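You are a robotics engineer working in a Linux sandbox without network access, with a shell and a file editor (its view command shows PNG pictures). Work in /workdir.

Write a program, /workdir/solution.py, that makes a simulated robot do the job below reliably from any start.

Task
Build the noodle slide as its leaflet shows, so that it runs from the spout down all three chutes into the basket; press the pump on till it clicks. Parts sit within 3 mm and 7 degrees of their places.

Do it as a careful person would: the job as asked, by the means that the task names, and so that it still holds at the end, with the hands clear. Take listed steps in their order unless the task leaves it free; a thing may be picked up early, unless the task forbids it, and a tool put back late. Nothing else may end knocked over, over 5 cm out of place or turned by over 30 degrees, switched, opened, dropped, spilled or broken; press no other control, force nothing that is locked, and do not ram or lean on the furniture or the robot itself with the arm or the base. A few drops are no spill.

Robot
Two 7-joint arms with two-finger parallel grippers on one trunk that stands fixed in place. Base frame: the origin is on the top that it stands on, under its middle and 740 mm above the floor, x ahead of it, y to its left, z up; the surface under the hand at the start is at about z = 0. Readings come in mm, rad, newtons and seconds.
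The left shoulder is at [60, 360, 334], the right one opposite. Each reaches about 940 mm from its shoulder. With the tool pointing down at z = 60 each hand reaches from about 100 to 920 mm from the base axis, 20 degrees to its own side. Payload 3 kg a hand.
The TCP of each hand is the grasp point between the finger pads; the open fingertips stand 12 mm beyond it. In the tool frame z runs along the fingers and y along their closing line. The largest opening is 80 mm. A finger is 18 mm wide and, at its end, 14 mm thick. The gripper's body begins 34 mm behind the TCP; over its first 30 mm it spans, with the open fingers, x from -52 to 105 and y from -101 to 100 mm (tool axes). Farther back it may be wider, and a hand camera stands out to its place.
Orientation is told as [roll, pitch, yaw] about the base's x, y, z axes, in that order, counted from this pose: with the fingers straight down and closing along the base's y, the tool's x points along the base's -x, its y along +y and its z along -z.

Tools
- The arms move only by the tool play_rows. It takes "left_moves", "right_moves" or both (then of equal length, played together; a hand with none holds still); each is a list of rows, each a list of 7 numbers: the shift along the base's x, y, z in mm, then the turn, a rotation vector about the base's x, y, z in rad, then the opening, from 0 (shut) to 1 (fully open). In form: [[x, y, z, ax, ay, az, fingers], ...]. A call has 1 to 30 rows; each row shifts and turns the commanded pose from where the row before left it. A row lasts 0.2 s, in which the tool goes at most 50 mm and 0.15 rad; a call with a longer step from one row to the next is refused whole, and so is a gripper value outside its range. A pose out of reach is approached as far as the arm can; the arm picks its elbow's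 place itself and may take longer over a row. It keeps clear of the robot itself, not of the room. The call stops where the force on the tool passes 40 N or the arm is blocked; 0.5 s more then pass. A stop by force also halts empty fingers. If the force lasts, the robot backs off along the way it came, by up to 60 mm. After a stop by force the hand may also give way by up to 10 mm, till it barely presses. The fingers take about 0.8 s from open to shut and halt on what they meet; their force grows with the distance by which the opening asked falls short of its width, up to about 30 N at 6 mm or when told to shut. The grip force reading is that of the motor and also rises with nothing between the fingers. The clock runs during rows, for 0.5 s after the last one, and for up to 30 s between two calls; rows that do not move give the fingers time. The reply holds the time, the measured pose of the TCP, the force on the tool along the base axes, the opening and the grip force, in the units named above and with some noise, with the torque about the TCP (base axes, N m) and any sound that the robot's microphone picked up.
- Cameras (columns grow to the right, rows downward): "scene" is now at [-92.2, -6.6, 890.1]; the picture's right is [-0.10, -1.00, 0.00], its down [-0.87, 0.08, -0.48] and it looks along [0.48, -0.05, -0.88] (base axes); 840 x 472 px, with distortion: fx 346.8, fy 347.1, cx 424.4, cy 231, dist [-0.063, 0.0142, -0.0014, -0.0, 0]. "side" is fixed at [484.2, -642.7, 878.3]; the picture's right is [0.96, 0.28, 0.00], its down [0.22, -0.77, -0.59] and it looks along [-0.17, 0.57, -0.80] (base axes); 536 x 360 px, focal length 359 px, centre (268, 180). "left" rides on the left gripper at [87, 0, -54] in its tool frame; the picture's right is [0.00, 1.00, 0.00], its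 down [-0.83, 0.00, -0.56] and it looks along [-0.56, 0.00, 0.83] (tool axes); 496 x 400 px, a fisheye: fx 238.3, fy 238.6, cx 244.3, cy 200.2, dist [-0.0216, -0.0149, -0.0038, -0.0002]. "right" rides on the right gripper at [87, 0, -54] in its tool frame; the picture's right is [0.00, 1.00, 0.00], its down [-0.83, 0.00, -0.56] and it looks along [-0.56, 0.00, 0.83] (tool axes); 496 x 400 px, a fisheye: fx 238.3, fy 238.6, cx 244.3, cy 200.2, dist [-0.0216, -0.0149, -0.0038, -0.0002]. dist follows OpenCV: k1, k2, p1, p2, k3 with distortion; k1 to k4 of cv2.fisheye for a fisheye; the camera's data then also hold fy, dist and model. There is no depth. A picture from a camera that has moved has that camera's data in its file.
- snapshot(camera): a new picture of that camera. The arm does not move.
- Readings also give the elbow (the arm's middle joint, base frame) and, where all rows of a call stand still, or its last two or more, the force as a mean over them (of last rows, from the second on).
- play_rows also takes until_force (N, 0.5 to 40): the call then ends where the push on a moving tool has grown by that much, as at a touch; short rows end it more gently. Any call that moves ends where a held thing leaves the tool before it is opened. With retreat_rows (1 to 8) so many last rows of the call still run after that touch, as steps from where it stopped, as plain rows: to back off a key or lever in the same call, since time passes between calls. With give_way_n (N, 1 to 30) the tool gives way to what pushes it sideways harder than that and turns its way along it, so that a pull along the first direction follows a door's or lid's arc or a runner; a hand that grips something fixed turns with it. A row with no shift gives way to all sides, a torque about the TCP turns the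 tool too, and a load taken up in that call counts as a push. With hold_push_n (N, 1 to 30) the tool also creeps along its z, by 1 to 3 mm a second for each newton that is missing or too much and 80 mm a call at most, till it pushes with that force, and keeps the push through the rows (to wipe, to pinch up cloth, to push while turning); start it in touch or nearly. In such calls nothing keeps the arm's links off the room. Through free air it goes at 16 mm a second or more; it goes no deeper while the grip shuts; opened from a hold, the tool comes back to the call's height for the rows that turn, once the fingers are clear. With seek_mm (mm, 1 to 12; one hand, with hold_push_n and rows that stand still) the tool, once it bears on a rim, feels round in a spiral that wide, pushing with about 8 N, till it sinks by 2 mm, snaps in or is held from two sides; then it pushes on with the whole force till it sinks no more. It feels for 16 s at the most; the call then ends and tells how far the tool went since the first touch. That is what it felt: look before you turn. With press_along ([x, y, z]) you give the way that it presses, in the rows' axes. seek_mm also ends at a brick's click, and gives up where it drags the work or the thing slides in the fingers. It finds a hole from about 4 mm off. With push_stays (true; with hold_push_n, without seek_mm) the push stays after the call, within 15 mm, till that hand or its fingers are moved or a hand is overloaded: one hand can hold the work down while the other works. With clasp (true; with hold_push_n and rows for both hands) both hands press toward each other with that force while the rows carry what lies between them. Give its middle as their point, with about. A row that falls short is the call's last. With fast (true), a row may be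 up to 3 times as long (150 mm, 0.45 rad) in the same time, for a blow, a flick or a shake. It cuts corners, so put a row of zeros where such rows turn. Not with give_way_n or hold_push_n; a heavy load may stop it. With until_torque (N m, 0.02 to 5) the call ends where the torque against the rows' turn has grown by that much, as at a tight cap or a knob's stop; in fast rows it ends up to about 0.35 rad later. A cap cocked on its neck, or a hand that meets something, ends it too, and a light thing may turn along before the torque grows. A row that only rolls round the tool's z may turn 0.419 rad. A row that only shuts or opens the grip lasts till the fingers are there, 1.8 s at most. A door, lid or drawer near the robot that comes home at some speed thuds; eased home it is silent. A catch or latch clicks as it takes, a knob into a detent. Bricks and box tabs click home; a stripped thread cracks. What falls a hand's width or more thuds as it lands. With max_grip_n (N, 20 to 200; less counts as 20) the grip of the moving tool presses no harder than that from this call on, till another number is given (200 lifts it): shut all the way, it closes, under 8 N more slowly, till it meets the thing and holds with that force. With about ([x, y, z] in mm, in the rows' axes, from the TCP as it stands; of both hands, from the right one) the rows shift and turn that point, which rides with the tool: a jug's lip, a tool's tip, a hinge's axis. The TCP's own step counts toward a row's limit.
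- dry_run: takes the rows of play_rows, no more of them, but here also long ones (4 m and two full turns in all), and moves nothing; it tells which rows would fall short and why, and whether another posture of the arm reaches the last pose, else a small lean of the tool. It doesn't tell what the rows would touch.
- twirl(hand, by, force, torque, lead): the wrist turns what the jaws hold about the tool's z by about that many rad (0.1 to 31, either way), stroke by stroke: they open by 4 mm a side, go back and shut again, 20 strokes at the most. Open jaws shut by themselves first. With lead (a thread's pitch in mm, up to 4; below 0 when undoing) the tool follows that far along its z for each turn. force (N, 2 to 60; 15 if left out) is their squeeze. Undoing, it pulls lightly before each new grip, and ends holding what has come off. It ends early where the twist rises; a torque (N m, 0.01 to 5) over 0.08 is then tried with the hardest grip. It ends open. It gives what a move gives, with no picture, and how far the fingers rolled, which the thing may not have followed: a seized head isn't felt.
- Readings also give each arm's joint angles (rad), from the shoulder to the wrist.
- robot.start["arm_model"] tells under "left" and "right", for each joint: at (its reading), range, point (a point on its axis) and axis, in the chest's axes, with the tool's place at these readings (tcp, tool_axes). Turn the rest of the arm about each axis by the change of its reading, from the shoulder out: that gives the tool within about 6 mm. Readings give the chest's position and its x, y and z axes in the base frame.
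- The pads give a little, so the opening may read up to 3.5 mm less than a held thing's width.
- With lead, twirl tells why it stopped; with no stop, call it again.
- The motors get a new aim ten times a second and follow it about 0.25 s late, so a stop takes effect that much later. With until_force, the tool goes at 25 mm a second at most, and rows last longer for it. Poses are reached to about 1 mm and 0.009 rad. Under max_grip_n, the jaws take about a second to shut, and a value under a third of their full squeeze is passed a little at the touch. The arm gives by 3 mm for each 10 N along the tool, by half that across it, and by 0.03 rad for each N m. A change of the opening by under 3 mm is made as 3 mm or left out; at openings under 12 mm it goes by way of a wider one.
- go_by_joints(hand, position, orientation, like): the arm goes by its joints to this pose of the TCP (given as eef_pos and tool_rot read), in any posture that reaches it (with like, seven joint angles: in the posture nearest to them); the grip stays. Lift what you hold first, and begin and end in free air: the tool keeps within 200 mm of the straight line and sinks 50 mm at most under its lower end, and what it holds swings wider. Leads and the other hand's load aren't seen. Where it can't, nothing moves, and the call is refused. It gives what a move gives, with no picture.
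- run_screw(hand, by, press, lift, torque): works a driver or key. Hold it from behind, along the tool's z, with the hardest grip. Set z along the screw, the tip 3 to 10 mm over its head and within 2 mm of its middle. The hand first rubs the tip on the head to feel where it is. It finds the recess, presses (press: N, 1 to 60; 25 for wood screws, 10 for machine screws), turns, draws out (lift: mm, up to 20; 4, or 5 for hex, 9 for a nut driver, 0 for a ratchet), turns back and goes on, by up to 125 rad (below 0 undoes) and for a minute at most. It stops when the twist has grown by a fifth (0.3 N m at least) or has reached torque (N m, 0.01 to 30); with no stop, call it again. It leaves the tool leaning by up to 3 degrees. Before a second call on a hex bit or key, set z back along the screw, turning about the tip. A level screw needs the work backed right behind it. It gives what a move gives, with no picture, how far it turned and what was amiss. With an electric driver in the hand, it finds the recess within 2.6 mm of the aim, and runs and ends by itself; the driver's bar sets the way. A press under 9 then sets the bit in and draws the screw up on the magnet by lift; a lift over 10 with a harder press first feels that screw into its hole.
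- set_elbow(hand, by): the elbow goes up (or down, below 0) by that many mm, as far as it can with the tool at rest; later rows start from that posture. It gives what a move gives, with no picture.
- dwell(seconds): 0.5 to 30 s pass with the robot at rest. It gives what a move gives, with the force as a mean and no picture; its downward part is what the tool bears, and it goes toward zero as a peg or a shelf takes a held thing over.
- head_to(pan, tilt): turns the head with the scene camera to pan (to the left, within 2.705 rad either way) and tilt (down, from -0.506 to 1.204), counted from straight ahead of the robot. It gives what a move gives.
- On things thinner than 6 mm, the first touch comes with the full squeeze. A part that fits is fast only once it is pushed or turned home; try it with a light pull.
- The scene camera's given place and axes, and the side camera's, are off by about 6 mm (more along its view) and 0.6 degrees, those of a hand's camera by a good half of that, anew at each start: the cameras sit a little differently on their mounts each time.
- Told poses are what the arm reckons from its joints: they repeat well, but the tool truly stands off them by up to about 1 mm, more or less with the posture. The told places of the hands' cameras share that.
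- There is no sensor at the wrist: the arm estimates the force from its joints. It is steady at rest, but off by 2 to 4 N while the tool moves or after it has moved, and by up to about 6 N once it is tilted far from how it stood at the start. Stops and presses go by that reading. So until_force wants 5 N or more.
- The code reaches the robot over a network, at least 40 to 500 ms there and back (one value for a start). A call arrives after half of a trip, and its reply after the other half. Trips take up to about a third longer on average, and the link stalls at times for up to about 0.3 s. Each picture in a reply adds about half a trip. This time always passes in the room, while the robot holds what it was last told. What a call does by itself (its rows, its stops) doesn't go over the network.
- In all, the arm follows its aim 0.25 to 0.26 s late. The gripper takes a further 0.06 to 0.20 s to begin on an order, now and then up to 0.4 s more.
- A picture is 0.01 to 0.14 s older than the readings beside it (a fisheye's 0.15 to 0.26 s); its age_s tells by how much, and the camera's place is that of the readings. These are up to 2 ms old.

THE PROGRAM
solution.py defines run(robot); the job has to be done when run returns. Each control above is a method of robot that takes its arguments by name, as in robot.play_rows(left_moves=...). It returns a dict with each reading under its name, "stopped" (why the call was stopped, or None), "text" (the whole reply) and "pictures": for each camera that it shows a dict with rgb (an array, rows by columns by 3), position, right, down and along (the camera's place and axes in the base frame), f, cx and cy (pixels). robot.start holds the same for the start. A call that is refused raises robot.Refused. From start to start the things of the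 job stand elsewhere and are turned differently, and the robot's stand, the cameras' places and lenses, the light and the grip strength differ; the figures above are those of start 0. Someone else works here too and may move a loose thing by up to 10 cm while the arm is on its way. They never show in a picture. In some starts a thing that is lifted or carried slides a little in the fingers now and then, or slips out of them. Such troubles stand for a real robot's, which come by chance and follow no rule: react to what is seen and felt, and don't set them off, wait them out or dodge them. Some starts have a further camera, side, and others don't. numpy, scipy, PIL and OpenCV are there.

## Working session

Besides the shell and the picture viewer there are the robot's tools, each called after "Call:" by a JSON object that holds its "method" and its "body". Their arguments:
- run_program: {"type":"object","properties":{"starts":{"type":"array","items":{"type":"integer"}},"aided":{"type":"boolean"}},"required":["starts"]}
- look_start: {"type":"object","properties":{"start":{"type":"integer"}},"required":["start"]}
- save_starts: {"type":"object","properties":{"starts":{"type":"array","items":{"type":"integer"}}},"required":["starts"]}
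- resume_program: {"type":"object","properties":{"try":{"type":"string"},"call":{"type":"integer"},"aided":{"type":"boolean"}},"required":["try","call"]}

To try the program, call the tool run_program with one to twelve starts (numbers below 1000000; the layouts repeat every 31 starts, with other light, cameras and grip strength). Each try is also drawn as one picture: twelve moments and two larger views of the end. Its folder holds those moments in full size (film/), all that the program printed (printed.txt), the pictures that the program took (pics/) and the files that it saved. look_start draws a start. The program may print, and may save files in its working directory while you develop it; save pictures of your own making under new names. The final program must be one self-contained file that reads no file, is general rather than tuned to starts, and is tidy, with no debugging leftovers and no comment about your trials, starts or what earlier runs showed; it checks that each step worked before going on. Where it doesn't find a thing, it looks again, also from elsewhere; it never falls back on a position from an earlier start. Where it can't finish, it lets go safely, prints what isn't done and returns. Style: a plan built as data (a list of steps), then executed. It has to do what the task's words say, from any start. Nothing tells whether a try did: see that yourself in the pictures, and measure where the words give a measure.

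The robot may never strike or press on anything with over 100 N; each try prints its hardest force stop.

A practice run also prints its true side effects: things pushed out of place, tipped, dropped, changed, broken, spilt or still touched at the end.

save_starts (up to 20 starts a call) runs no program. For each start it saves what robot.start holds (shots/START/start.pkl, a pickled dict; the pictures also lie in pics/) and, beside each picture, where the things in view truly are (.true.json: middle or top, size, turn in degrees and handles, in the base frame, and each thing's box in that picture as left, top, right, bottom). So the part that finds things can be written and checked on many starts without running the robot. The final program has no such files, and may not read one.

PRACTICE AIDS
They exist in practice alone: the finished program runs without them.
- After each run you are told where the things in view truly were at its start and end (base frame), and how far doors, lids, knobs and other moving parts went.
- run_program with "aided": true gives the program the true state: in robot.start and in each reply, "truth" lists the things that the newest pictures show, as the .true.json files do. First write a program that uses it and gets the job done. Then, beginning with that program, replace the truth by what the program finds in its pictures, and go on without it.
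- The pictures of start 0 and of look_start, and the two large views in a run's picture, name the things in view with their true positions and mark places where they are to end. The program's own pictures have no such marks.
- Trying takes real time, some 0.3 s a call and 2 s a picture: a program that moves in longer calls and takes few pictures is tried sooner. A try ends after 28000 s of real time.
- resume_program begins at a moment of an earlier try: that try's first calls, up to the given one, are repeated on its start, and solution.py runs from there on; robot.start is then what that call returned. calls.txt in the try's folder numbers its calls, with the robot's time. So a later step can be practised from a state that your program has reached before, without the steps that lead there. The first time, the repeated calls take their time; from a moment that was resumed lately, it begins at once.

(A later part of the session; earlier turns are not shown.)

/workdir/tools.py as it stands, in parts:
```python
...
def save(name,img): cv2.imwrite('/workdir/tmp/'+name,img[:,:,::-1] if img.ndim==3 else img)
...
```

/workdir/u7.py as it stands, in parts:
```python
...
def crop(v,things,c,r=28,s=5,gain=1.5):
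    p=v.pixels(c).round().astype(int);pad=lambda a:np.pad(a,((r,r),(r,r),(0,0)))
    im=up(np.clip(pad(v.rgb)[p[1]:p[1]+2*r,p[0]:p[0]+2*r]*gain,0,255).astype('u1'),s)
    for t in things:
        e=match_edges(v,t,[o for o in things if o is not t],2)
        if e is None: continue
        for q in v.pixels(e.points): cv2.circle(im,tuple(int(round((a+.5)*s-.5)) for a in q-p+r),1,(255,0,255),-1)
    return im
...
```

```bash
cd /workdir; cat src/h_room.py src/f_find.py
```

```text
# ---------------------------------------------------------------------------
# Free space, and paths through it
# ---------------------------------------------------------------------------

FLOOR = 9.0             # just above the boards that the parts lie on
HIGH = 400.0            # a hand at this height is well above everything
TIGHT, ROOMY = 1.5, 16.0
GUARDED = np.outer((-30, -150), Z)      # points of a hand that the robot keeps off the other arm's shoulder,
GUARD = 200.0                           # and by how much
WRIGGLES = [np.array([0, 0, rise, 0, 0, 0]) + sign * step     # small steps up, with a shift or a tilt
            for rise, sign, step in itertools.product((8, 25), (1, -1), np.diag([25, 25, 0, 0.1, 0.1, 0])[:5])]
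HEAD_STAND = np.concatenate([thinned(cylinder(55, z, z + 1).reshape(-1, 3), 5) for z in range(0, 900, 15)])


@dataclass(eq=False)
class Stance:
    """An arm's hand, its pose, joint angles and opening, and the points of what it holds (in the tool frame)."""
    hand: str
    tool: np.ndarray
    q: np.ndarray
    opening: float = MAX_OPENING
    load: np.ndarray = field(default_factory=lambda: np.zeros((0, 3)))


class Room:
    """What one arm has to keep clear of: the things, the table, the other arm, and all beyond the workplace."""

    def __init__(self, rig, hand, things, other, bounds, floor):
        self.hand, self.arm, self.bounds, self.floor = hand, rig.arms[hand], bounds, floor
        self.middle = np.array([420, bounds[:, 1].mean() + 100 * SIDE[hand]])
        far_arm = rig.arms[other.hand]
        self.far_balls, self.far_berth, self.far_shoulder = far_arm.balls(other.q)[0], far_arm.berth, far_arm.shoulder
        far_hand = apply(other.tool, np.concatenate([hand_skin(round(other.opening)), other.load]))
        cloud = Cloud(np.concatenate([HEAD_STAND, far_hand, *(thing.skin for thing in things)]))
        self.tree, self.hand_gap = cloud.tree, cloud.gap
        self.near = self.arm.ball_link <= 1
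        self.bodies = np.vstack([self.arm.trunk, far_arm.trunk, np.column_stack([self.far_balls, far_arm.ball_radius])])

    def link_gap(self, q, tools, opening):
        """The least gap of the links to anything, and of the hand to the links, over many postures."""
        balls, radii = self.arm.balls(q), self.arm.ball_radius
        moving = self.arm.ball_link > 1
        centres, sizes = balls[:, moving], radii[moving]
        gaps = [(self.tree.query(centres, distance_upper_bound=100)[0] - sizes).min(),
                (centres[..., 2] - sizes).min() - self.floor,
                (centres[..., :2] - sizes[:, None] - self.bounds[0]).min(),
                (self.bounds[1] - centres[..., :2] - sizes[:, None]).min(),
                (np.linalg.norm(centres[:, :, None] - self.far_balls, axis=3) - sizes[:, None] - self.far_berth).min()]
        berth = np.concatenate([self.arm.berth[self.near], self.far_berth])
        for tool, own in zip(tools, balls):
            others = apply(inv(tool), np.concatenate([own[self.near], self.far_balls]))
            gaps.append((box_distances(others, hand_boxes(opening)) - berth).min())
            gaps.append(np.linalg.norm(apply(tool, GUARDED) - self.far_shoulder, axis=1).min() - GUARD)
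        return min(gaps)

    def load_gap(self, load):
        """The least gap of carried points to anything, up to FAR."""
        to_arms = cdist(load, self.bodies[:, :3]) - self.bodies[:, 3]
        return min(to_arms.min(initial=FAR), self.tree.query(load, distance_upper_bound=FAR)[0].min(initial=FAR))

    def gap(self, stance, tool):
        return min(self.hand_gap(tool, stance.opening), self.load_gap(apply(tool, stance.load)))

    def grazes(self, stance, tools):
        """Whether the hand or its load would meet something on the way from one clear pose to the next."""
        gaps = [self.gap(stance, tool) - TIGHT for tool in tools]
        close = [leg for leg, ends in zip(itertools.pairwise(tools), itertools.pairwise(gaps))
                 if min(ends) >= 0 and sum(ends) < gap_between(*leg)[0]]
        return any(self.gap(stance, pose) < TIGHT for leg in close for pose in evenly(leg, 6))

    def is_clear(self, stance, tools, margin):
        """Whether the hand and its load keep a margin at all these poses."""
        corners = box_corners(hand_boxes(stance.opening))
        for tool in tools:
            extent, load = apply(tool, corners), apply(tool, stance.load)
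            if (min(extent[:, 2].min(), load[:, 2].min(initial=np.inf)) < self.floor + margin
                    or (extent[:, :2] < self.bounds[0]).any() or (extent[:, :2] > self.bounds[1]).any()
                    or self.gap(stance, tool) < margin):
                return False
        return True

    def postures(self, tool, opening, like=None, margin=10):
        """Good joint angles for a tool pose, best first, as (cost, angles)."""
        (options,), (reached,) = self.arm.postures(tool)
        found = []
        for q in options[reached]:
            if self.arm.slack(q) > 0.06 and (gap := self.link_gap(q, [tool], opening)) > margin:
                change = 0 if like is None else 0.3 * np.abs(q - like).sum()
                found.append((self.arm.strain(q) + max(0.0, 10 - gap) + change, q))
        return sorted(found, key=lambda entry: entry[0])

    def ascent(self, stance, height):
        """Up to a height, if need be slanting in or off the shoulder: the poses and the last angles, or None."""
        rise, here = max(0.0, height - stance.tool[2, 3]), place_of(stance.tool)[:2]
        inwards, outwards = self.middle - here, unit(here - self.arm.shoulder[:2])
        slants = itertools.product((0.3 * inwards, 70 * outwards, 0.6 * inwards, 140 * outwards), (0.4 * rise, 0))
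        for aside, straight in ((np.zeros(2), rise), *slants):
            corner, top = raised(stance.tool, straight), shift(*aside, rise) @ stance.tool
            first, second = evenly([stance.tool, corner]), evenly([corner, top]) if aside.any() else []
            postures = self.arm.follow(stance.q, first + second)
            if (postures is not None and self.link_gap(postures, first + second, stance.opening) > 0
                    and self.is_clear(stance, first, TIGHT) and self.is_clear(stance, second[1:], ROOMY / 2)
                    and not self.grazes(stance, [stance.tool, *first, *second])):
                return first + second, postures[-1]
        return None

    def escape(self, stance):
        """Like ascent, up above everything, but by a winding way where the arm is too cramped for a plain one."""
        plain, ways = self.ascent(stance, HIGH), [([stance.tool], stance.q)]
        for _ in range(0 if plain else 60):
            poses, q = ways.pop()
            if poses[-1][2, 3] > HIGH:
                return poses, q
            for pose in (nudged(poses[-1], step) for step in WRIGGLES):
                after = self.arm.follow(q, [pose])
                if (after is not None and self.link_gap(after, [pose], stance.opening) > 0
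                        and self.is_clear(stance, [pose], min(ROOMY / 2, TIGHT * len(poses)))
                        and not self.grazes(stance, [poses[-1], pose])):
                    ways.append(([*poses, pose], after[0]))
            if not ways:
                break
            ways.sort(key=lambda way: way[0][-1][2, 3] - 12 * self.arm.strain(way[1]) - 3 * len(way[0]))
        return plain

    def path(self, start, goal, q):
        """Up, across and down to a tool pose: the poses on the way and the stance at the end, or None."""
        end = Stance(start.hand, goal, q, start.opening, start.load)
        for lift in (0, 30, 70, 120, 180, 250):
            height = min(start.tool[2, 3], goal[2, 3]) + lift
            rising = self.ascent(start, height)
            sinking = rising and self.ascent(end, height)
            if not sinking:
                continue
            up, over = rising[0][-1], sinking[0][-1]
            arc = self.arm.tools(np.linspace(rising[1], sinking[1], 8))
            arc = [nudged(pose, step_between(arc[0], up) * (1 - t) + step_between(arc[-1], over) * t)
                   for pose, t in zip(arc, np.linspace(0, 1, 8))]
            across = evenly(arc)
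            near = [min(gap_between(pose, tool)[0] for tool in (start.tool, goal)) < 15 for pose in across]
            if all(self.is_clear(start, [pose], TIGHT if close else ROOMY) for pose, close in zip(across, near)):
                poses = rising[0] + across + sinking[0][-2::-1] + [goal]
                postures = self.arm.follow(start.q, poses)
                if (postures is not None and self.link_gap(postures[::2], poses[::2], start.opening) > 0
                        and not self.grazes(start, [up, *across])):
                    return poses, Stance(start.hand, goal, postures[-1], start.opening, start.load)
        return None


def raised(pose, height):
    return shift(0, 0, height) @ pose


def backed(tool, distance):
    return tool @ shift(0, 0, -distance)


def evenly(poses, mm=35.0, rad=0.12):
    """Poses a row apart along the line through the given ones."""
    steps = [step_between(a, b) for a, b in zip(poses, poses[1:])]
    rows = np.cumsum([0] + [max(np.linalg.norm(s[:3]) / mm, np.linalg.norm(s[3:]) / rad, 1e-6) for s in steps])
    places = np.interp(np.linspace(0, rows[-1], int(rows[-1]) + 2)[1:-1], rows, np.arange(len(poses)))
    return [nudged(poses[int(t)], steps[int(t)] * (t % 1)) for t in places] + [poses[-1]]


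# ---------------------------------------------------------------------------
# Finding things: colour proposes poses, edges decide
# ---------------------------------------------------------------------------

def colour_vote(views, colour, points, known):
    """The share of the views in which each point has the colour, leaving out what known things account for."""
    total, count = np.zeros(len(points)), np.full(len(points), 0.3)
    for view in views:
        free = np.ones(view.rgb.shape[:2], np.float32)
        for skin in (thing.skin for thing in known if thing.kind.colour == colour):
            outline = view.pixels(skin)
            outline = outline[view.shows(skin, outline)]
            if len(outline):
                cv2.fillConvexPoly(free, cv2.convexHull(np.int32(outline.round())), 0)
        pixels = view.pixels(points)
        shown = view.shows(points, pixels) * sample(free, pixels)
        total += view.match(colour, pixels) * shown
        count += shown
    return total / count


@functools.cache
def templates(kind):
    """The kind at rest in many ways: the cell size, and for each way a pose, cells on it and cells beside it."""
    mesh, found = kind.mesh, []
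    cell = max(5.0, mesh.radius / 20)
    for roll, pitch in kind.attitudes:
        turns = 1 if kind.round_body and pitch % 180 == 0 else 16 if mesh.radius < 60 else 36
        for yaw in kind.yaws or np.arange(turns) * 360 / turns:
            pose = turn(Z, yaw) @ turn(Y, pitch) @ turn(X, roll) @ shift(-mesh.middle)
            pose = shift(0, 0, BASIN_FLOOR - apply(pose, mesh.corners)[:, 2].min()) @ pose
            skin = apply(pose, mesh.skin)
            on = np.unique(np.round(skin[skin[:, 2] < kind.band] / cell).astype(int), axis=0)
            half = np.abs(on[:, :2]).max() + 3
            footprint = np.zeros((2 * half + 1,) * 2, bool)
            footprint[on[:, 0] + half, on[:, 1] + half] = True
            away = ndimage.distance_transform_edt(~ndimage.binary_fill_holes(footprint))
            ring = np.argwhere((away > 0.9) & (away < 2.3)) - half
            spread = np.arange(120)
            beside = np.column_stack([ring[spread * len(ring) // 120], on[spread * 7919 % len(on), 2]])
            found.append((pose, on[spread * len(on) // 120], beside))
    return cell, *(np.array(column) for column in zip(*found))


@functools.cache
def square_ends(kind):
    """A round part's socket and peg, which alone tell how it is turned."""
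    sheets = [("any", socket())] + [("any", peg(kind.top))] * bool(kind.top)
    return Kind("ends", "any", Mesh(*sheets, spacing=1.5))


def nearest_views(views, point, count):
    seen = [v for v in views if v.shows(point, v.pixels(point))]
    return sorted(seen, key=lambda v: np.linalg.norm(v.eye - point) / v.focal[0])[:count]


def colour_share(thing, colour, patch, views, others):
    """How much of the colour the views have on a patch of the thing, and on how many samples they show the patch."""
    own = patch[::len(patch) // 60 + 1]
    points, total, count = apply(thing.pose, own), 0.0, 0
    for view in views:
        pixels, eye = view.pixels(points), apply(inv(thing.pose), view.eye)
        shown = view.shows(points, pixels) & ~hidden_by(others, view.eye, points)
        shown &= thing.kind.mesh.depth(eye, unit(own - eye)) > np.linalg.norm(own - eye, axis=1) - 12
        total += view.match(colour, pixels)[shown].sum()
        count += shown.sum()
    return total, count


def likeness(thing, views, others, leniency=1.0):
    """How well edges and colours bear out the thing; 0 where it is not in view. Leniency makes up for weak colours."""
    shares = [colour_share(thing, colour, patch, views, others)
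              for colour, patch in thing.kind.mesh.patches if colour != "any"]
    body = ramp(shares[0][0] / (shares[0][1] + 4), 0.08, 0.35)
    fills = [ramp(total / count, -0.25, 0.3) for total, count in shares if count > 5]
    return edge_support(thing, views, others) * min(1.0, leniency * body * np.mean(fills or 0))


def overlaps(thing, other):
    """Whether much of the thing would lie in the other, or under the leaflet."""
    axes = 2 if other.kind is LEAFLET else 3
    return np.mean(cKDTree(other.skin[:, :axes]).query(thing.skin[::3, :axes], distance_upper_bound=5)[0] < 5) > 0.3


def upright_tie(thing, z, give):
    """Ties a thing to standing straight at a height, within so many mm."""
    guess = upright(*place_of(thing.pose)[:2], z, yaw_of(thing.pose))
    return {thing: (guess, stiffness(thing.pose, guess, [100, 100, give, 0.05, 0.05, 100]))}


def best_fit(kind, guesses, views, others, reaches):
    """The guessed pose that fits best once it is refined, as (likeness, thing)."""
    tried = []
    for pose in guesses:
        thing = Thing(kind, pose)
        fit([thing], views, others, reaches, None if kind in PARTS else upright_tie(thing, 0, 0.05))
        tried.append((likeness(thing, views, others), thing))
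    return max(tried, key=lambda entry: entry[0])


def find_mount(mount, views):
    """Sets a hand camera's mount about right, from where its pictures show the finger pads."""
    own, tried = [view for view in views if view.mount is mount][::2], []
    for offset in itertools.product((0, -6, 6), (0, -6, 6), (0, -8, 8, -16, 16)):
        mount[:] = shift(offset)
        fit([], own, (), (12, 8, 5, 3, 2), mounts=[mount])
        tried.append((sum(edge_support(pad, [view]) for view in own for pad in view.pads), mount.copy()))
    mount[:] = max(tried, key=lambda entry: entry[0])[1]


def settle_peg(thing, views, others):
    """Turns a round part about its axis to where its peg and socket fit the views best. Tells how well they do."""
    ends, angles = square_ends(thing.kind), np.arange(0, 90, 5)
    support = [edge_support(Thing(ends, thing.pose @ turn(Z, a)), views, [thing, *others]) for a in angles]
    smooth = ndimage.gaussian_filter1d(support, 0.8, mode="wrap")
    if smooth.max() > 0.08:
        thing.pose = thing.pose @ turn(Z, wrap(angles[smooth.argmax()], 90))
    return smooth.max()


def colour_volume(views, colour, known, grid):
    """The colour's vote on a grid of points, worked out only where a coarse look finds some."""
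    coarse = grid[1::3, 1::3, ::2]
    rough = colour_vote(views, colour, coarse.reshape(-1, 3), known).reshape(coarse.shape[:3])
    likely = cv2.resize(np.uint8(ndimage.maximum_filter(rough.max(axis=2), 3) > 0.2), grid.shape[1::-1]) > 0
    vote = np.zeros(grid.shape[:3], np.float32)
    vote[likely] = colour_vote(views, colour, grid[likely].reshape(-1, 3), known).reshape(-1, grid.shape[2])
    for thing in known:
        cells = np.round((thing.skin - grid[0, 0, 0]) / (grid[1, 1, 1] - grid[0, 0, 0])).astype(int)
        vote[tuple(cells[((cells >= 0) & (cells < vote.shape)).all(axis=1)].T)] = -1
        if thing.kind is LEAFLET:
            vote[cKDTree(thing.skin[:, :2]).query(grid[:, :, 0, :2], distance_upper_bound=15)[0] < 15] = -1
    vote[ndimage.minimum_filter(vote, 3) < 0] = 0
    return vote


def proposals(kind, views, known, low, high, lift):
    """Places between two corners, up to lift above the table, and how well each template fits the colours there."""
    cell, _, on, beside = templates(kind)
    margin, height, lifts = np.abs(beside[..., :2]).max(), on[..., 2].max() + 1, int(lift / cell) + 1
    xs, ys = (np.arange(a - margin * cell, b + (margin + 1) * cell, cell) for a, b in zip(low, high))
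    grid = np.stack(np.meshgrid(xs, ys, np.arange(height + lifts - 1) * cell, indexing="ij"), axis=-1)
    vote = colour_volume(views, kind.colour, known, grid)
    strongest = np.lib.stride_tricks.sliding_window_view(vote, height, axis=2).max(axis=3)
    spots = np.argwhere(strongest[margin:-margin, margin:-margin, ::2] > (0.4 if kind in PARTS else -1))
    spots = spots * [1, 1, 2] + [margin, margin, 0]
    strides = np.array(vote.strides) // vote.itemsize
    index, flat = (spots @ strides)[:, None], vote.ravel()
    scores = [flat[index + a].mean(axis=1) - flat[index + b].mean(axis=1)
              for a, b in zip(on @ strides, beside @ strides)]
    return grid[tuple(spots.T)], np.array(scores)


def levelled(thing):
    """The pose, turned about the thing's middle till its axis is upright or level, whichever is nearer."""
    tilt, axis = tilt_of(thing.pose), np.cross(thing.pose[:3, 2], Z)
    return shift(thing.middle) @ turn(axis, wrap(tilt, 90)) @ shift(-thing.middle) @ thing.pose


def best_rival(thing, views, others, reaches):
    """The thing or one of its look-alike poses, whichever fits best, as (likeness, thing)."""
    kind, tried = thing.kind, []
    steepest = max(tilt_of(pose) for pose in templates(kind)[1]) + 15
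    for pose in [thing.pose] + [levelled(thing)] * kind.round_body:
        for rival in [pose] + [pose @ move for move in kind.rivals if tilt_of(pose @ move) < steepest]:
            _, seen = best_fit(kind, [rival], views, others, reaches)
            if kind.keyed:
                settle_peg(seen, views, others)
            tried.append(best_fit(kind, [seen.pose], views, others, (2, 2)))
    return max(tried, key=lambda entry: entry[0])


def seen_near(kind, guesses, views, others, cell):
    """The best fit within a cell or so of the guessed poses, as a list of (likeness, thing); empty if it is poor."""
    close = nearest_views(views, apply(guesses[0], kind.mesh.middle), 7)
    if len(close) < min(2, len(views)):
        return []
    _, thing = best_fit(kind, guesses, close, others, (1.4 * cell, cell, 3))
    score, thing = best_rival(thing, close, others, (cell, 4, 3))
    DEBUG and print('   ',kind.name,round(score,2),thing.middle.round(),len(close))  #DEV
    thing.views = close
    return [(score, thing)] if score > CONVINCING and not any(overlaps(thing, other) for other in others) else []


def witnesses(thing, others):
    """Those of the thing's views that show enough of it, and bear it out each on its own."""
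    edges = [match_edges(view, thing, others, 2) for view in thing.views]
    return [view for view, seen in zip(thing.views, edges)
            if seen is not None and seen.length.sum() > 50 and likeness(thing, [view], others) > 0.8 * CONVINCING]


def find(kind, views, known, low, high, wanted, lift=0.0):
    """Up to so many things of a kind, other than the known ones, as (likeness, thing), best first."""
    cell, poses = templates(kind)[:2]
    places, scores = proposals(kind, views, known, low, high, lift)
    found = []
    for _ in range(wanted + 7):
        certain = sum(score > CERTAIN and len(thing.views) > 2 for score, thing in found)
        if scores.max(initial=0) < 0.12 or certain == wanted:
            break
        near = np.linalg.norm(places - places[scores.max(axis=0).argmax()], axis=1) < 12 + kind.mesh.radius / 5
        local = np.where(near, scores, 0)
        guesses = [shift(places[local[k].argmax()]) @ poses[k] for k in np.argsort(-local.max(axis=1))[:14]]
        scores[:, near] = 0
        for score, thing in seen_near(kind, guesses, views, known + [thing for _, thing in found], cell):
            found.append((score, thing))
            scores[:, cKDTree(thing.skin[:, :2]).query(places[:, :2])[0] < 8] = 0
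    return sorted(found, key=lambda entry: -entry[0])
```

```bash
cd /workdir; python -c "
from PIL import Image
a=Image.open('runs/039_start319/film/11_3546s.png'); print(a.size)
w,h=a.size
a.crop((int(w*.35),0,int(w*.95),int(h*.6))).resize((int(w*.6*2),int(h*.6*2)),Image.LANCZOS).save('tmp/a.png')
"; ls runs/039_start319/pics | wc -l; head -5 runs/039_start319/calls.txt; wc -l runs/039_start319/calls.txt; grep -n "left the tool" runs/039_start319/calls.txt | head; ls shots | head -50; cat src/i_plan.py
```

```text
(640, 400)
702
1 1.2 s play_rows
2 3.0 s go_by_joints
3 4.2 s play_rows
4 6.1 s go_by_joints
5 7.3 s head_to
1235 runs/039_start319/calls.txt
0
1
10
11
12
13
14
15
16
17
18
19
2
20
21
22
23
24
25
26
27
28
29
3
30
4
5
6
7
8
9


# ---------------------------------------------------------------------------
# Choosing grasps, hand-overs and ways
# ---------------------------------------------------------------------------

STAND_OFF = 70.0        # the hand looks at a part from this far before it takes it and after it has left it
LIFT = 55.0
HOVER = PEG_LENGTH + 24.0


@dataclass(eq=False)
class Grasp:
    tool: np.ndarray        # in the part's frame
    width: float
    opening: float          # of the fingers as they come and go
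    cost: float = 0.0
    rough: bool = False     # the part may shift as the fingers shut

    @property
    def lean(self):
        return tilt_of(self.tool @ FINGERS_DOWN)

    def shows(self, kind):
        """Whether the hand's camera can tell how the part sits."""
        eye = self.tool[:3, :3] @ unit(place_of(CAMERA_ON_TOOL))
        return all(eye @ direction < 0.925 for direction in kind.blind)


@dataclass
class Pick:
    hand: str
    grasp: Grasp
    q: np.ndarray           # at the stand-off
    lifted: Stance = None
    cost: float = 0.0


@dataclass
class HandOver:
    meeting: np.ndarray     # the part's pose
    giver_q: np.ndarray
    taker: Pick


@dataclass
class Delivery:
    seat: np.ndarray
    q: np.ndarray           # at the hover
    cost: float


@dataclass(frozen=True)
class Effort:
    """How far the planner goes to find a way."""
    lean: float                 # degrees by which the hand may lean as it sets the part down
    fine: bool = False          # more grasps, with less room to spare
    hand_over: bool = False
    rough: bool = False         # pinches, in place of the kind's own grasps


EFFORTS = tuple(Effort(lean, fine, hand_over) for lean, fine in ((55, False), (55, True), (100, True))
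                for hand_over in (False, True))
ASIDE = (Effort(55), Effort(65, fine=True))             # for setting a part down on the way
ANYHOW = (*ASIDE, Effort(65, fine=True, rough=True))    # for getting it out of the way


def grasps_of(kind, pose, fine):
    """The grasps of a part, with some closing level however it lies."""
    level = np.degrees(np.arctan2(pose[2, 1], pose[2, 0])) if tilt_of(pose) > 8 else 0.0
    stride, leeway, found = (0.5, 8.0, []) if fine else (1.0, 14.0, [])
    for grip in (grip for grip in kind.grips if fine or grip.cost < AWKWARD):
        bearings = level + np.arange(0, 360, 15 * stride) if grip.all_round else [0]
        pitches = np.interp(np.arange(0, len(grip.pitches) - 0.9, stride), range(len(grip.pitches)), grip.pitches)
        flips = (0,) if grip.all_round and np.allclose(grip.pose[:2, 2:], 0) else (0, 180)
        for pitch, flip in itertools.product(np.unique(wrap(np.append(pitches, -pitches))), flips):
            tool = grip.pose @ turn(Y, pitch) @ turn(Z, flip) @ FINGERS_DOWN @ shift(0, 0, -PAD_MIDDLE)
            found += [Grasp(turn(Z, b) @ tool, grip.width, grip.width + leeway, grip.cost) for b in bearings]
    return found


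def pinches_of(kind, pose):
    """Rough grasps, wherever the part is narrow enough between two even sides."""
    skin, found = apply(pose, kind.mesh.skin), []
    for yaw, pitch, roll in itertools.product(range(0, 360, 12), (0, 15, -15, 30, -30, 45, -45, 57, -57), (0, 20, -20)):
        axes = turn(Z, yaw) @ turn(Y, pitch) @ turn(X, roll) @ FINGERS_DOWN
        x, y, z = (skin @ axes[:3, :3]).T
        for middle in np.arange(x.min(), x.max(), max(6.0, np.ptp(x) / 12)):
            aside, fitting = np.abs(x - middle), []
            for depth in (9, 12, 15, 18, 21, 24):
                tip = z[aside < 9].min() + depth
                within, around = y[(aside < 8) & (z < tip - 1) & (z > tip - 19)], y[(aside < 12) & (z < tip + 3)]
                even = len(within) > 8 and np.ptp(within) > max(4, np.ptp(around) - 2)
                if even and np.ptp(around) < MAX_OPENING - 12:
                    tool = inv(pose) @ axes @ shift(middle, (around.min() + around.max()) / 2, tip - 12)
                    cost = np.linalg.norm(place_of(tool) - kind.mesh.middle) / 12 + 22 / depth
                    fitting.append(Grasp(tool, np.ptp(within), round(np.ptp(around)) + 10.0, cost, rough=True))
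            fitting = [grasp for grasp in fitting if depth_in_floor(kind, pose, grasp) < 0.7]
            found += fitting[:1] + fitting[1:][-1:]
    return found


@functools.cache
def all_grasps(kind, fine):
    return [grasp for grasp in grasps_of(kind, np.eye(4), fine) if grasp.cost < AWKWARD]


def kept_still(kind, grasp, before, after):
    """The grasp, turned back by as much as a round part is newly seen to be turned about its axis."""
    back = turn(Z, -yaw_of(inv(before) @ after) if kind.round_body else 0)
    return replace(grasp, tool=back @ grasp.tool)


def load_of(kind, grasp):
    return apply(inv(grasp.tool), kind.mesh.sparse_skin)


@functools.cache
def cloud_of(kind):
    return Cloud(kind.mesh.skin)


def fits_round(kind, grasp):
    """Whether the fingers can come down on the part and shut without meeting it elsewhere."""
    gap = cloud_of(kind).gap
    return (gap(grasp.tool, grasp.width + 4) > 0.3
            and all(gap(backed(grasp.tool, d), grasp.opening) > 1.5 for d in (0, 15, 30)))


def depth_in_floor(kind, pose, grasp):
    """By how much the open hand would be too low for what the part rests on."""
    ground = np.clip(apply(pose, kind.mesh.corners)[:, 2].min(), 0, FLOOR)
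    heights = apply(pose @ grasp.tool, box_corners(hand_boxes(grasp.opening)))[:, 2]
    return max(0.0, ground + 2 - heights.min(), FLOOR + 2 - heights[:8 * len(PALM_BOXES)].min())


class Planner:
    """Finds how a part can get from a pose to one of some seats.

    With a goal, these are stops on the way there; for clearing, they are only places out of the way."""

    def __init__(self, shop, part, pose, seats, goal=(), clearing=False):
        self.shop, self.part, self.kind, self.pose = shop, part, part.kind, pose
        self.seats, self.goal, self.clearing = seats, goal, clearing
        self.rooms = {hand: shop.room(hand, without=part, other=shop.resting(OTHER[hand])) for hand in SIDE}
        self.picks, self.seatings = functools.cache(self._picks), functools.cache(self._seatings)
        self.dead_ends = {}

    def leads_on(self, seat):
        if self.goal and id(seat) not in self.dead_ends:
            onward = Planner(self.shop, self.part, seat, self.goal)
            self.dead_ends[id(seat)] = not any(onward.best_pick(effort) for effort in EFFORTS[:2])
        return not self.dead_ends.get(id(seat))

    def has_failed(self, pose):
        return any(np.less(gap_between(pose, bad), within).all() for bad, within in self.shop.failed)

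    def pick_by(self, hand, grasp, margin):
        """How a hand gets to a grasp of the part and lifts it, or None."""
        room, tool, opening = self.rooms[hand], self.pose @ grasp.tool, grasp.opening
        coming = [backed(tool, d) for d in (15, 30, 50, STAND_OFF)]
        going = [raised(tool, z) for z in (20, 40, LIFT)]
        gap = room.hand_gap(tool, opening)
        if (gap < 2 or self.has_failed(tool) or not fits_round(self.kind, grasp)
                or any(room.hand_gap(t, opening) < 2 for t in coming + going)):
            return None
        load = load_of(self.kind, grasp)
        if min(room.load_gap(apply(t, load)) for t in going[1:]) < TIGHT:
            return None
        for strain, q in room.postures(tool, opening, margin=margin):
            before, after = room.arm.follow(q, coming), room.arm.follow(q, going)
            if before is not None and after is not None and room.link_gap(before, coming, opening) > 0:
                lifted = Stance(hand, going[-1], after[-1], grasp.width, load)
                across = max(0.0, -SIDE[hand] * tool[1, 3] - 180) / 30
                return Pick(hand, grasp, before[-1], lifted, grasp.cost + strain + across + max(0.0, 12 - gap) / 3)
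        return None

    def _picks(self, hand, fine, rough):
        """Ways for a hand to take the part where it lies."""
        options = []
        for grasp in pinches_of(self.kind, self.pose) if rough else grasps_of(self.kind, self.pose, fine):
            tool = self.pose @ grasp.tool
            tilt, slant = tilt_of(tool @ FINGERS_DOWN), np.degrees(np.arcsin(min(1.0, abs(tool[2, 1]))))
            short = depth_in_floor(self.kind, self.pose, grasp) / -tool[2, 2] if tilt < 62 else np.inf
            if short < 5:
                lean = grasp.lean if grasp.lean < 55 and not rough else 0
                cost = grasp.cost + tilt / 15 + slant / 20 + short / 3 + lean / 15
                options.append(replace(grasp, tool=backed(grasp.tool, short), cost=cost))
        picks = (self.pick_by(hand, grasp, 0 if fine else 10) for grasp in sorted(options, key=lambda g: g.cost))
        return list(itertools.islice(filter(None, picks), 150 if fine else 60))

    def standing_off(self, pick):
        return Stance(pick.hand, backed(self.pose @ pick.grasp.tool, STAND_OFF), pick.q, pick.grasp.opening)

    def can_get_to(self, pick):
        return self.rooms[pick.hand].ascent(self.standing_off(pick), HIGH) is not None

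    def _seatings(self, hand, grasp, lean):
        """The seats at which this hand can set the part down and let go, leaning by so many degrees at most."""
        room, opening, found = self.rooms[hand], grasp.opening, []
        for seat in self.seats if self.goal or self.clearing or grasp.shows(self.kind) else ():
            tool = seat @ grasp.tool
            if tilt_of(tool @ FINGERS_DOWN) > lean:
                continue
            going = [backed(tool, d) for d in (25, 50, STAND_OFF)]
            gap = min(room.hand_gap(t, opening) for t in (tool, raised(tool, 20), raised(tool, HOVER), *going))
            if gap < 3 or depth_in_floor(self.kind, seat, grasp) > 2:
                continue
            for strain, q in room.postures(tool, opening)[:1]:
                before, after = room.arm.follow(q, [raised(tool, HOVER)]), room.arm.follow(q, going)
                if before is not None and after is not None and room.link_gap(after, going, opening) > 0:
                    found.append(Delivery(seat, before[-1], strain + max(0.0, 14 - gap) / 3))
        return found

    def delivery(self, stance, grasp, effort):
        """How the holding hand gets the part to a seat, or None."""
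        room = self.rooms[stance.hand]
        options = [replace(option, cost=option.cost + 0.25 * np.abs(option.q - stance.q).max())
                   for option in self.seatings(stance.hand, grasp, effort.lean)
                   if not self.dead_ends.get(id(option.seat))]
        for option in sorted(options, key=lambda option: option.cost)[:6]:
            tool = option.seat @ grasp.tool
            way = room.path(stance, raised(tool, HOVER), option.q)
            can_leave = way and room.arm.follow(way[1].q, [tool, backed(tool, STAND_OFF)]) is not None
            if can_leave and self.leads_on(option.seat):
                return option
        return None

    def takers(self, giver, grasp, effort):
        """Grasps by which the other hand can take the part from this one, best first."""
        holding = Cloud(apply(grasp.tool, hand_skin(round(grasp.width))))
        opened = hand_skin(round(grasp.opening))
        leaving = Cloud(np.concatenate([apply(backed(grasp.tool, d), opened) for d in (0, 25)]))
        options, found = [], []
        for other in all_grasps(self.kind, effort.fine):
            apart = np.degrees(np.arccos(np.clip(other.tool[:3, 2] @ grasp.tool[:3, 2], -1, 1)))
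            if apart > 65 and other.lean <= effort.lean - 8:
                options.append((other.cost + other.lean / 8 + max(0, 100 - apart) / 20, other))
        for cost, other in sorted(options, key=lambda entry: entry[0]):
            gap = leaving.gap(other.tool, other.width)
            for d in (0, 20, 45) if gap > 3 else ():
                gap = min(gap, holding.gap(backed(other.tool, d), other.opening))
            if gap > 3 and fits_round(self.kind, other) and (onward := self.seatings(OTHER[giver], other, effort.lean)):
                found.append((cost + max(0.0, 10 - gap) / 2 + min(option.cost for option in onward), other))
            if len(found) == 8:
                break
        return [other for _, other in sorted(found, key=lambda entry: entry[0])]

    def meetings(self, giver, grasp, other):
        """Poses of the part at which both hands can hold it, best first, with both arms' angles."""
        arms, side = self.shop.rig.arms, SIDE[giver]
        ahead, back = grasp.tool[:3, 2], other.tool[:3, 2]
        middle = np.clip(self.shop.middle, -100, 100)
        ups = [-back, -back - ahead / 2, -back - ahead]
        if np.linalg.norm(back + ahead) < 0.5:
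            ups = [sign * np.cross(grasp.tool[:3, 1], ahead) for sign in (1, -1)]
        places = [(x, middle + y * side, z) for x, y, z in itertools.product((300, 400), (-170, 0, 170), (230, 330))]
        places = [p for p in places if all(np.linalg.norm(p[:2] - arm.shoulder[:2]) > 290 for arm in arms.values())]
        poses = []
        for up, swing in itertools.product(ups, (0, -30, 30, -60, 60)):
            turned = turn(Z, swing - 90 * side) @ inv(frame(ahead - back, up, place_of(grasp.tool)))
            poses += [shift(place) @ turned for place in places]
        poses = np.array(poses)
        costs, angles = poses[:, 2, 3] / 200, []
        for hand, tool in ((giver, grasp.tool), (OTHER[giver], other.tool)):
            q, reached = arms[hand].postures(poses @ tool, (0.0, -0.8, 0.8))
            strain = 12 * np.maximum(0, 0.45 - arms[hand].slack(q)) + 0.5 * np.abs(q[..., 2])
            strain[~reached] = np.inf
            costs = costs + strain.min(axis=1)
            angles.append(q[np.arange(len(q)), strain.argmin(axis=1)])
        return [(poses[k], angles[0][k], angles[1][k]) for k in np.argsort(costs)[:60] if costs[k] < 7]

    def roomy_meetings(self, stance, grasp, other):
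        """Those meetings that are well clear of all else, and that the taker can get to."""
        giver, taker = stance.hand, OTHER[stance.hand]
        for meeting, giver_q, taker_q in self.meetings(giver, grasp, other):
            giving = replace(stance, tool=meeting @ grasp.tool, q=giver_q)
            taking = Stance(taker, meeting @ other.tool, taker_q, other.width, load_of(self.kind, other))
            clear = (self.rooms[each.hand].is_clear(each, [each.tool], FAR - 1) for each in (giving, taking))
            if self.has_failed(meeting) or not all(clear):
                continue
            room = self.shop.room(taker, without=self.part, other=giving)
            coming = room.arm.follow(taker_q, [backed(taking.tool, d) for d in (35, STAND_OFF)])
            if coming is not None and room.link_gap(taker_q, [taking.tool], other.width) > 15:
                waiting = Stance(taker, backed(taking.tool, STAND_OFF), coming[-1], other.opening)
                if room.ascent(waiting, HIGH):
                    yield HandOver(meeting, giver_q, Pick(taker, other, coming[-1], taking))

    def hand_over(self, stance, grasp, effort):
        """How the holding hand passes the part on, so that it gets to a seat, or None."""
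        room = self.rooms[stance.hand]
        for other in self.takers(stance.hand, grasp, effort)[:3]:
            for plan in itertools.islice(self.roomy_meetings(stance, grasp, other), 5):
                giving = plan.meeting @ grasp.tool
                way = room.path(stance, giving, plan.giver_q)
                if (way and room.arm.follow(way[1].q, [backed(giving, d) for d in (35, STAND_OFF)]) is not None
                        and self.delivery(plan.taker.lifted, other, effort)):
                    return plan
        return None

    def onward(self, stance, grasp, efforts=EFFORTS):
        """What the holding hand is to do next: a delivery, a hand-over or None."""
        plans = ((self.hand_over if effort.hand_over else self.delivery)(stance, grasp, effort) for effort in efforts)
        return next(filter(None, plans), None)

    def best_pick(self, effort):
        """The best way to take the part that leads on to a seat, or None."""
        picks = [pick for hand in SIDE for pick in self.picks(hand, effort.fine, effort.rough)]
        picks.sort(key=lambda pick: pick.cost)
        if effort.rough:
            return next((pick for pick in picks[::len(picks) // 25 + 1]
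                         if all(map(self.rooms[pick.hand].escape, (pick.lifted, self.standing_off(pick))))), None)
        if effort.hand_over:
            picks = itertools.islice(filter(self.can_get_to, picks), 30)
            return next((pick for pick in picks if self.hand_over(pick.lifted, pick.grasp, effort)), None)
        least, best = np.inf, None
        for pick in picks:
            found = pick.cost < least - 0.5 and self.delivery(pick.lifted, pick.grasp, effort)
            if found and pick.cost + found.cost < least and self.can_get_to(pick):
                least, best = pick.cost + found.cost, pick
        return best
```

View /workdir/tmp/a.png

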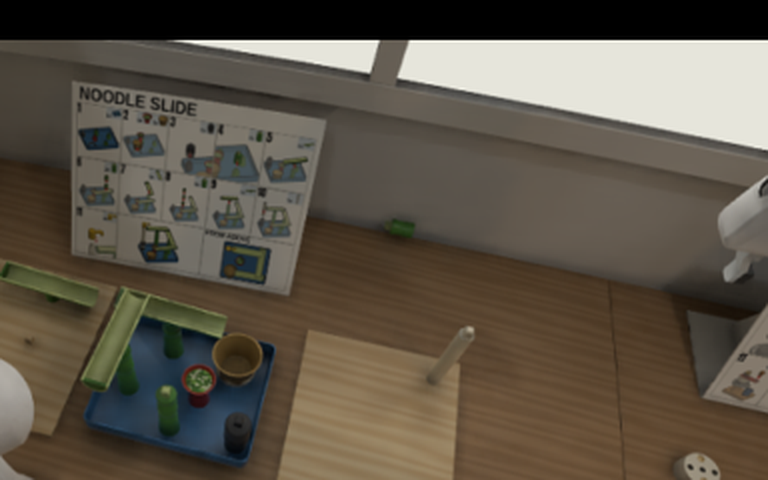

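```bash
cd /workdir; cat e_res.py; cat build.py; cat src/b_tkinds.py; grep -n "PALM_BOXES" -A28 src/c_arm.py | head -70
```

```text
def run(robot):
    def body(rec):
        rec.n=504;shop=restore(resumed(rec),'035_start208',492);B=Builder(shop);B.surveyed=True
        shop.loose=[t for t in shop.loose if t.kind is not RISER];shop.rig.asked['right']=0;shop.rig.last_moved='right'
        B.recover(Trouble('dropped'))
        print('left',len(carry_out(B)));clear_hands(B)
    dev_run(robot,body)
import glob,sys,re
src=''.join(open(f).read() for f in sorted(glob.glob('/workdir/src/[a-w]_*.py')))
if len(sys.argv)>1 and sys.argv[1]=='final':
    src=''.join(l for l in src.splitlines(True) if '#DEV' not in l)
else:
    src+=open('/workdir/devtail.py').read()
    if len(sys.argv)>1: src+=open(sys.argv[1]).read()
    else: src+="\n_run=run\ndef run(robot): dev_run(robot,_run)\n"
open('/workdir/solution.py','w').write(src)
compile(src,'solution.py','exec')


@dataclass(eq=False)
class Grip:
    """A way to take a part: the pads' middle on the origin of the pose, closing along its y."""
    pose: np.ndarray
    width: float
    pitches: tuple          # degrees by which the hand may lean about the closing line
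    cost: float = 0.0
    all_round: bool = True  # it may be turned about the part's axis


@dataclass(eq=False)
class Kind:
    name: str
    colour: str             # what it is looked for by
    mesh: Mesh
    attitudes: tuple = ((0, 0),)    # (roll, pitch) in degrees, in which it can come to rest
    grips: tuple = ()
    rivals: tuple = ()      # moves of it that leave it looking much the same
    count: int = 1
    round_body: bool = False
    keyed: bool = False     # round, but for a square socket
    top: float = 0.0        # height of the face under its peg
    band: float = 200.0     # it is looked for up to this height
    yaws: tuple = ()        # the ways it can face, if not all
    blind: tuple = ()       # directions from which it is seen end on, and does not show how it leans

    @property
    def hides_socket(self):
        """Whether only a look from below tells how it is turned."""
        return self.keyed and not self.top


POSTS = {"black post": ("dark", -108.0, 70.0), "red post": ("red", -30.0, 8.0),
         "first green post": ("green", 37.5, -70.0), "second green post": ("green", 90.0, 17.5),
         "third green post": ("green", 2.5, 70.0)}
POST_TOP, BASIN_FLOOR, BASIN_RIM, RING = 36.0, 4.0, (140.0, 115.0), (-76.0, -62.0)
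CHUTE_AXIS = shift(0, 0, 42.3) @ turn(Y, 5)
TUMBLED = tuple((0, pitch) for pitch in (0, 23, 45, 65, 90, 112))
STEEP, SIDEWAYS = (0, 15, 30, 45), (60, 75, 90, 105, 120, 135, 150, 180)
AWKWARD = 5.0           # the cost of a grip that is for need only


def cylinder(radius, low, high, sides=24):
    return lathe([(0, low), (radius, low), (radius, high), (0, high)], sides)


def basin_mesh():
    sheets = [("blue", tray(123.65, 98.25, [(0, 0), (8, 0), (11, 34.3), (8.8, 34.3), (5.8, BASIN_FLOOR)]))]
    for colour, x, y in POSTS.values():
        sheets += [(colour, cylinder(15.45, 0, POST_TOP) + [x, y, 0]), (colour, peg(POST_TOP) + [x, y, 0])]
    around = np.radians(np.arange(-90, 271, 30))
    tube = np.column_stack([32.2 + 2 * np.cos(around), 11.9 + 2 * np.sin(around)])
    return Mesh(*sheets, ("white", lathe(tube) + [*RING, 0]), spacing=3.5)


def leaflet_mesh():
    section = np.array([[0, -97, 5], [0, -95, 4], [0, 56, 265], [0, 54, 266], [0, -97, 5]], float)
    core = np.tile(section[:4].mean(axis=0), (5, 1))
    return Mesh(("white", np.stack([core - X * 210, section - X * 210, section + X * 210, core + X * 210])), spacing=7)


def chute_mesh():
    end_plate = lathe([(0, -87.5), (19.5, -87.5), (19.5, -85.5), (0, -85.5)], 12, (-90, 90))
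    return Mesh(("green", apply(CHUTE_AXIS, trough(-87.5, 87.4, 20.0, 16.9))),
                ("green", apply(CHUTE_AXIS @ turn(Y, 90), end_plate)),
                ("green", cylinder(12.7, 0, 23)), spacing=3)


def spout_mesh():
    nozzle = lathe([(0, 12.7), (5.6, 12.7), (5.6, 28.5), (3, 32), (0, 32)], 12) + [42.3, 0, 0]
    return Mesh(("yellow", cylinder(13.6, 0, 35.7)), ("yellow", nozzle),
                ("yellow", apply(shift(0, 0, 28.2) @ turn(Y, 90), cylinder(5.5, 10, 42, 12))))


def dish_mesh():
    bowl = lathe([(0, 0), (13.9, 0), (13.9, 15.1), (26.9, 34.3), (21, 28.9)])
    return Mesh(("red", bowl), ("any", lathe([(21, 28.9), (0, 28.9)])), ("any", socket()))


def basket_mesh():
    profile = [(0, 0), (28.9, 0), (38, 49.6), (41.1, 50.5), (38.1, 50.6), (26.9, 2.7), (0, 2.7)]
    return Mesh(("straw", lathe(profile, 32)), spacing=3)


def pad_mesh():
    """The back half of a finger's pad, in the tool frame with the hand shut."""
    outline = np.array([[1, 0, -1], [-1, 0, -1], [-1, 0, 1], [1, 0, 1], [1, 0, -1]]) * [9.8, 0, 7.07]
    return Mesh(("dark", np.stack([outline + 3 * Y, outline + 9.2 * Y, 0 * outline + 9.2 * Y]) + 1.33 * Z), spacing=1)


def pegged_kind(name, colour, peg_colour, radius, height, low_grip, **more):
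    grips = [Grip(shift(0, 0, height - 8.5), 2 * radius, STEEP), Grip(shift(0, 0, low_grip), 2 * radius, SIDEWAYS),
             Grip(shift(0, 0, height - 10), 2 * radius, SIDEWAYS[:4], 3.0),
             *(Grip(shift(0, 0, z), 2 * radius, (45, *SIDEWAYS[:6]), AWKWARD) for z in (4, height / 2, height - 4))]
    if height + PEG_LENGTH < 65:
        grips.append(Grip(shift(0, 0, (height + PEG_LENGTH) / 2) @ turn(X, 90), height + PEG_LENGTH, (0,), AWKWARD))
    mesh = Mesh((colour, cylinder(radius, 0, height)), (peg_colour, peg(height)), ("any", socket()))
    end_for_end = shift(0, 0, height) @ turn(X, 180)
    return Kind(name, colour, mesh, grips=grips, rivals=(end_for_end,), round_body=True, keyed=True, top=height, **more)


def chute_grips():
    """Across the trough, by the foot, or by one wall at an angle below its rim."""
    grips = [Grip(CHUTE_AXIS @ shift(x, 0, -1), 40.0, (0, 15, 30), abs(x) / 20, False) for x in range(-60, 61, 20)]
    grips.append(Grip(shift(0, 0, 6) @ turn(Z, 90), 25.6, SIDEWAYS, all_round=False))
    for x, side, angle in itertools.product((0, -25, 25, -50, 50), (0, 180), (20, 30)):
        inner, rim = 16.9 * np.cos(np.radians(angle)), 16.9 * np.sin(np.radians(angle))
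        wall = shift(x, 0, 0) @ turn(Z, side) @ turn(X, -angle) @ shift(0, (20 + inner) / 2, 10 - rim)
        grips.append(Grip(CHUTE_AXIS @ wall, 20 - inner, (0, 15), AWKWARD + abs(x) / 20, False))
    return grips


PAD = Kind("pad", "dark", pad_mesh())
FOOT = Kind("foot of an arm", "white", Mesh(("white", cylinder(88, 0, 150)), spacing=4))
BASIN = Kind("basin", "blue", basin_mesh(), rivals=(turn(Z, 180),))
LEAFLET = Kind("leaflet", "white", leaflet_mesh(), band=50.0, yaws=tuple(range(-120, -59, 4)),
               rivals=tuple(shift(x, 0, 0) for x in range(-190, 191, 20)))
JOINT = pegged_kind("joint", "green", "pale", 15.05, 42.0, 9.5, attitudes=TUMBLED, count=6)
PUMP = pegged_kind("pump", "dark", "dark", 20.0, 45.0, 11, attitudes=TUMBLED)
RISER = pegged_kind("riser", "white", "white", 12.0, 140.0, 80, attitudes=((0, 0), (0, 90)))
DISH = Kind("dish", "red", dish_mesh(), ((0, 0), (0, 30), (0, 69), (0, 180)), round_body=True, keyed=True,
            grips=(Grip(shift(0, 0, 33.5), 53.6, (0, 15, 30)),
                   Grip(shift(0, 0, 5.5), 27.8, (75, 90, 105, 120, 150, 180))))
BASKET = Kind("basket", "straw", basket_mesh(), ((0, 0), (0, 13), (0, 76), (0, 180)), round_body=True,
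              grips=(Grip(shift(0, 36, 39) @ turn(X, -12.5), 5.0, STEEP), Grip(shift(0, 0, 9), 63.0, SIDEWAYS, 3.0)))
SPOUT = Kind("spout", "yellow", spout_mesh(),
             ((0, 0), (0, 22), (0, -22), (25, 0), (-25, 0), (90, 10), (-90, 10), (180, 0)), blind=(Z,),
             grips=(Grip(shift(0, 0, 26), 27.6, STEEP), Grip(shift(0, 0, 9), 27.6, SIDEWAYS),
                    Grip(shift(0, 0, 17.85) @ turn(X, 90), 35.7, (0,), AWKWARD),
                    *(Grip(shift(27, 0, 28.2) @ turn(X, roll), 11.0, STEEP[:3], AWKWARD, False)
                      for roll in range(0, 360, 30))))
CHUTE = Kind("chute", "green", chute_mesh(),
             ((0, 0), (0, 12), (0, -14), (0, -24), (22, 0), (-22, 0), (80, 0), (-80, 0), (180, -5)),
             chute_grips(), (turn(Z, 180), CHUTE_AXIS @ turn(Z, 180) @ inv(CHUTE_AXIS)), count=3, blind=(X, -X))
PARTS = (BASKET, DISH, PUMP, SPOUT, CHUTE, JOINT, RISER)
11:PALM_BOXES = np.array([
12-    [[-20, -101, -60], [20, 101, -34]],
13-    [[-30, -102, -110], [30, 102, -52]],
14-    [[-52, -19, -83], [-28, 19, -44]],
15-    [[-46, -46, -250], [46, 46, -105]],
16-    [[-32, -92, -162], [32, 100, -105]],
17-    [[28, -7, -98], [84, 7, -66]],
18-    [[75, -15, -82], [112, 15, -46]],
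19-], float)
20-CAMERA_BOXES = [5, 6]
21-FINGER_BOXES = np.array([
22-    [[-9, 0, -7], [9, 14.5, 12]],
23-    [[-10, 3, -17], [10, 21, -7]],
24-    [[-10.5, 4, -35], [10.5, 26.5, -17]],
25-], float)
26-HAND_EXTENT = np.array([[[-52, -102, -250], [112, 102, 12]]], float)
27-# Balls round an arm's foot and shoulder, however it is turned: (mm below the shoulder, radius).
28-TRUNK = (*((down, 85) for down in range(320, 190, -20)), (170, 78), (135, 72), (100, 72), (0, 125))
29-PAD_MIDDLE = 2.0
30-MOST_SWING = 2.0        # rad; beyond it the shoulder is wound up, and few ways lead on
31-FAR = 25.0              # gaps count up to here
32-
33-
34-@functools.lru_cache
35-def hand_boxes(opening):
36-    one = FINGER_BOXES + Y * opening / 2
37-    other = one.copy()
38-    other[:, :, 1] = -one[:, ::-1, 1]
39:    return np.concatenate([PALM_BOXES, one, other])
40-
41-
42-def box_corners(boxes):
43-    return np.concatenate([list(itertools.product(*box.T)) for box in boxes])
44-
45-
46-@functools.cache
47-def hand_skin(opening):
48-    """Points on the hand's faces."""
49-    points = []
50-    for low, high in hand_boxes(opening):
51-        grid = np.array(list(itertools.product(*(np.linspace(a, b, int((b - a) / 8) + 2) for a, b in zip(low, high)))))
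52-        points.append(grid[((grid == low) | (grid == high)).any(axis=1)])
53-    return np.concatenate(points)
54-
55-
56-def box_distances(points, boxes):
57-    """How far each point is from the nearest box."""
58-    points = np.ascontiguousarray(points.T)
59-    outside = np.maximum(np.maximum(boxes[:, 0, :, None] - points, points - boxes[:, 1, :, None]), 0)
60-    return np.sqrt((outside * outside).sum(axis=1).min(axis=0))
61-
62-
63-class Cloud:
64-    """Points, kept in small clusters so that those near a hand are quickly found."""
65-
66-    def __init__(self, points):
67-        self.tree = cKDTree(points)
```

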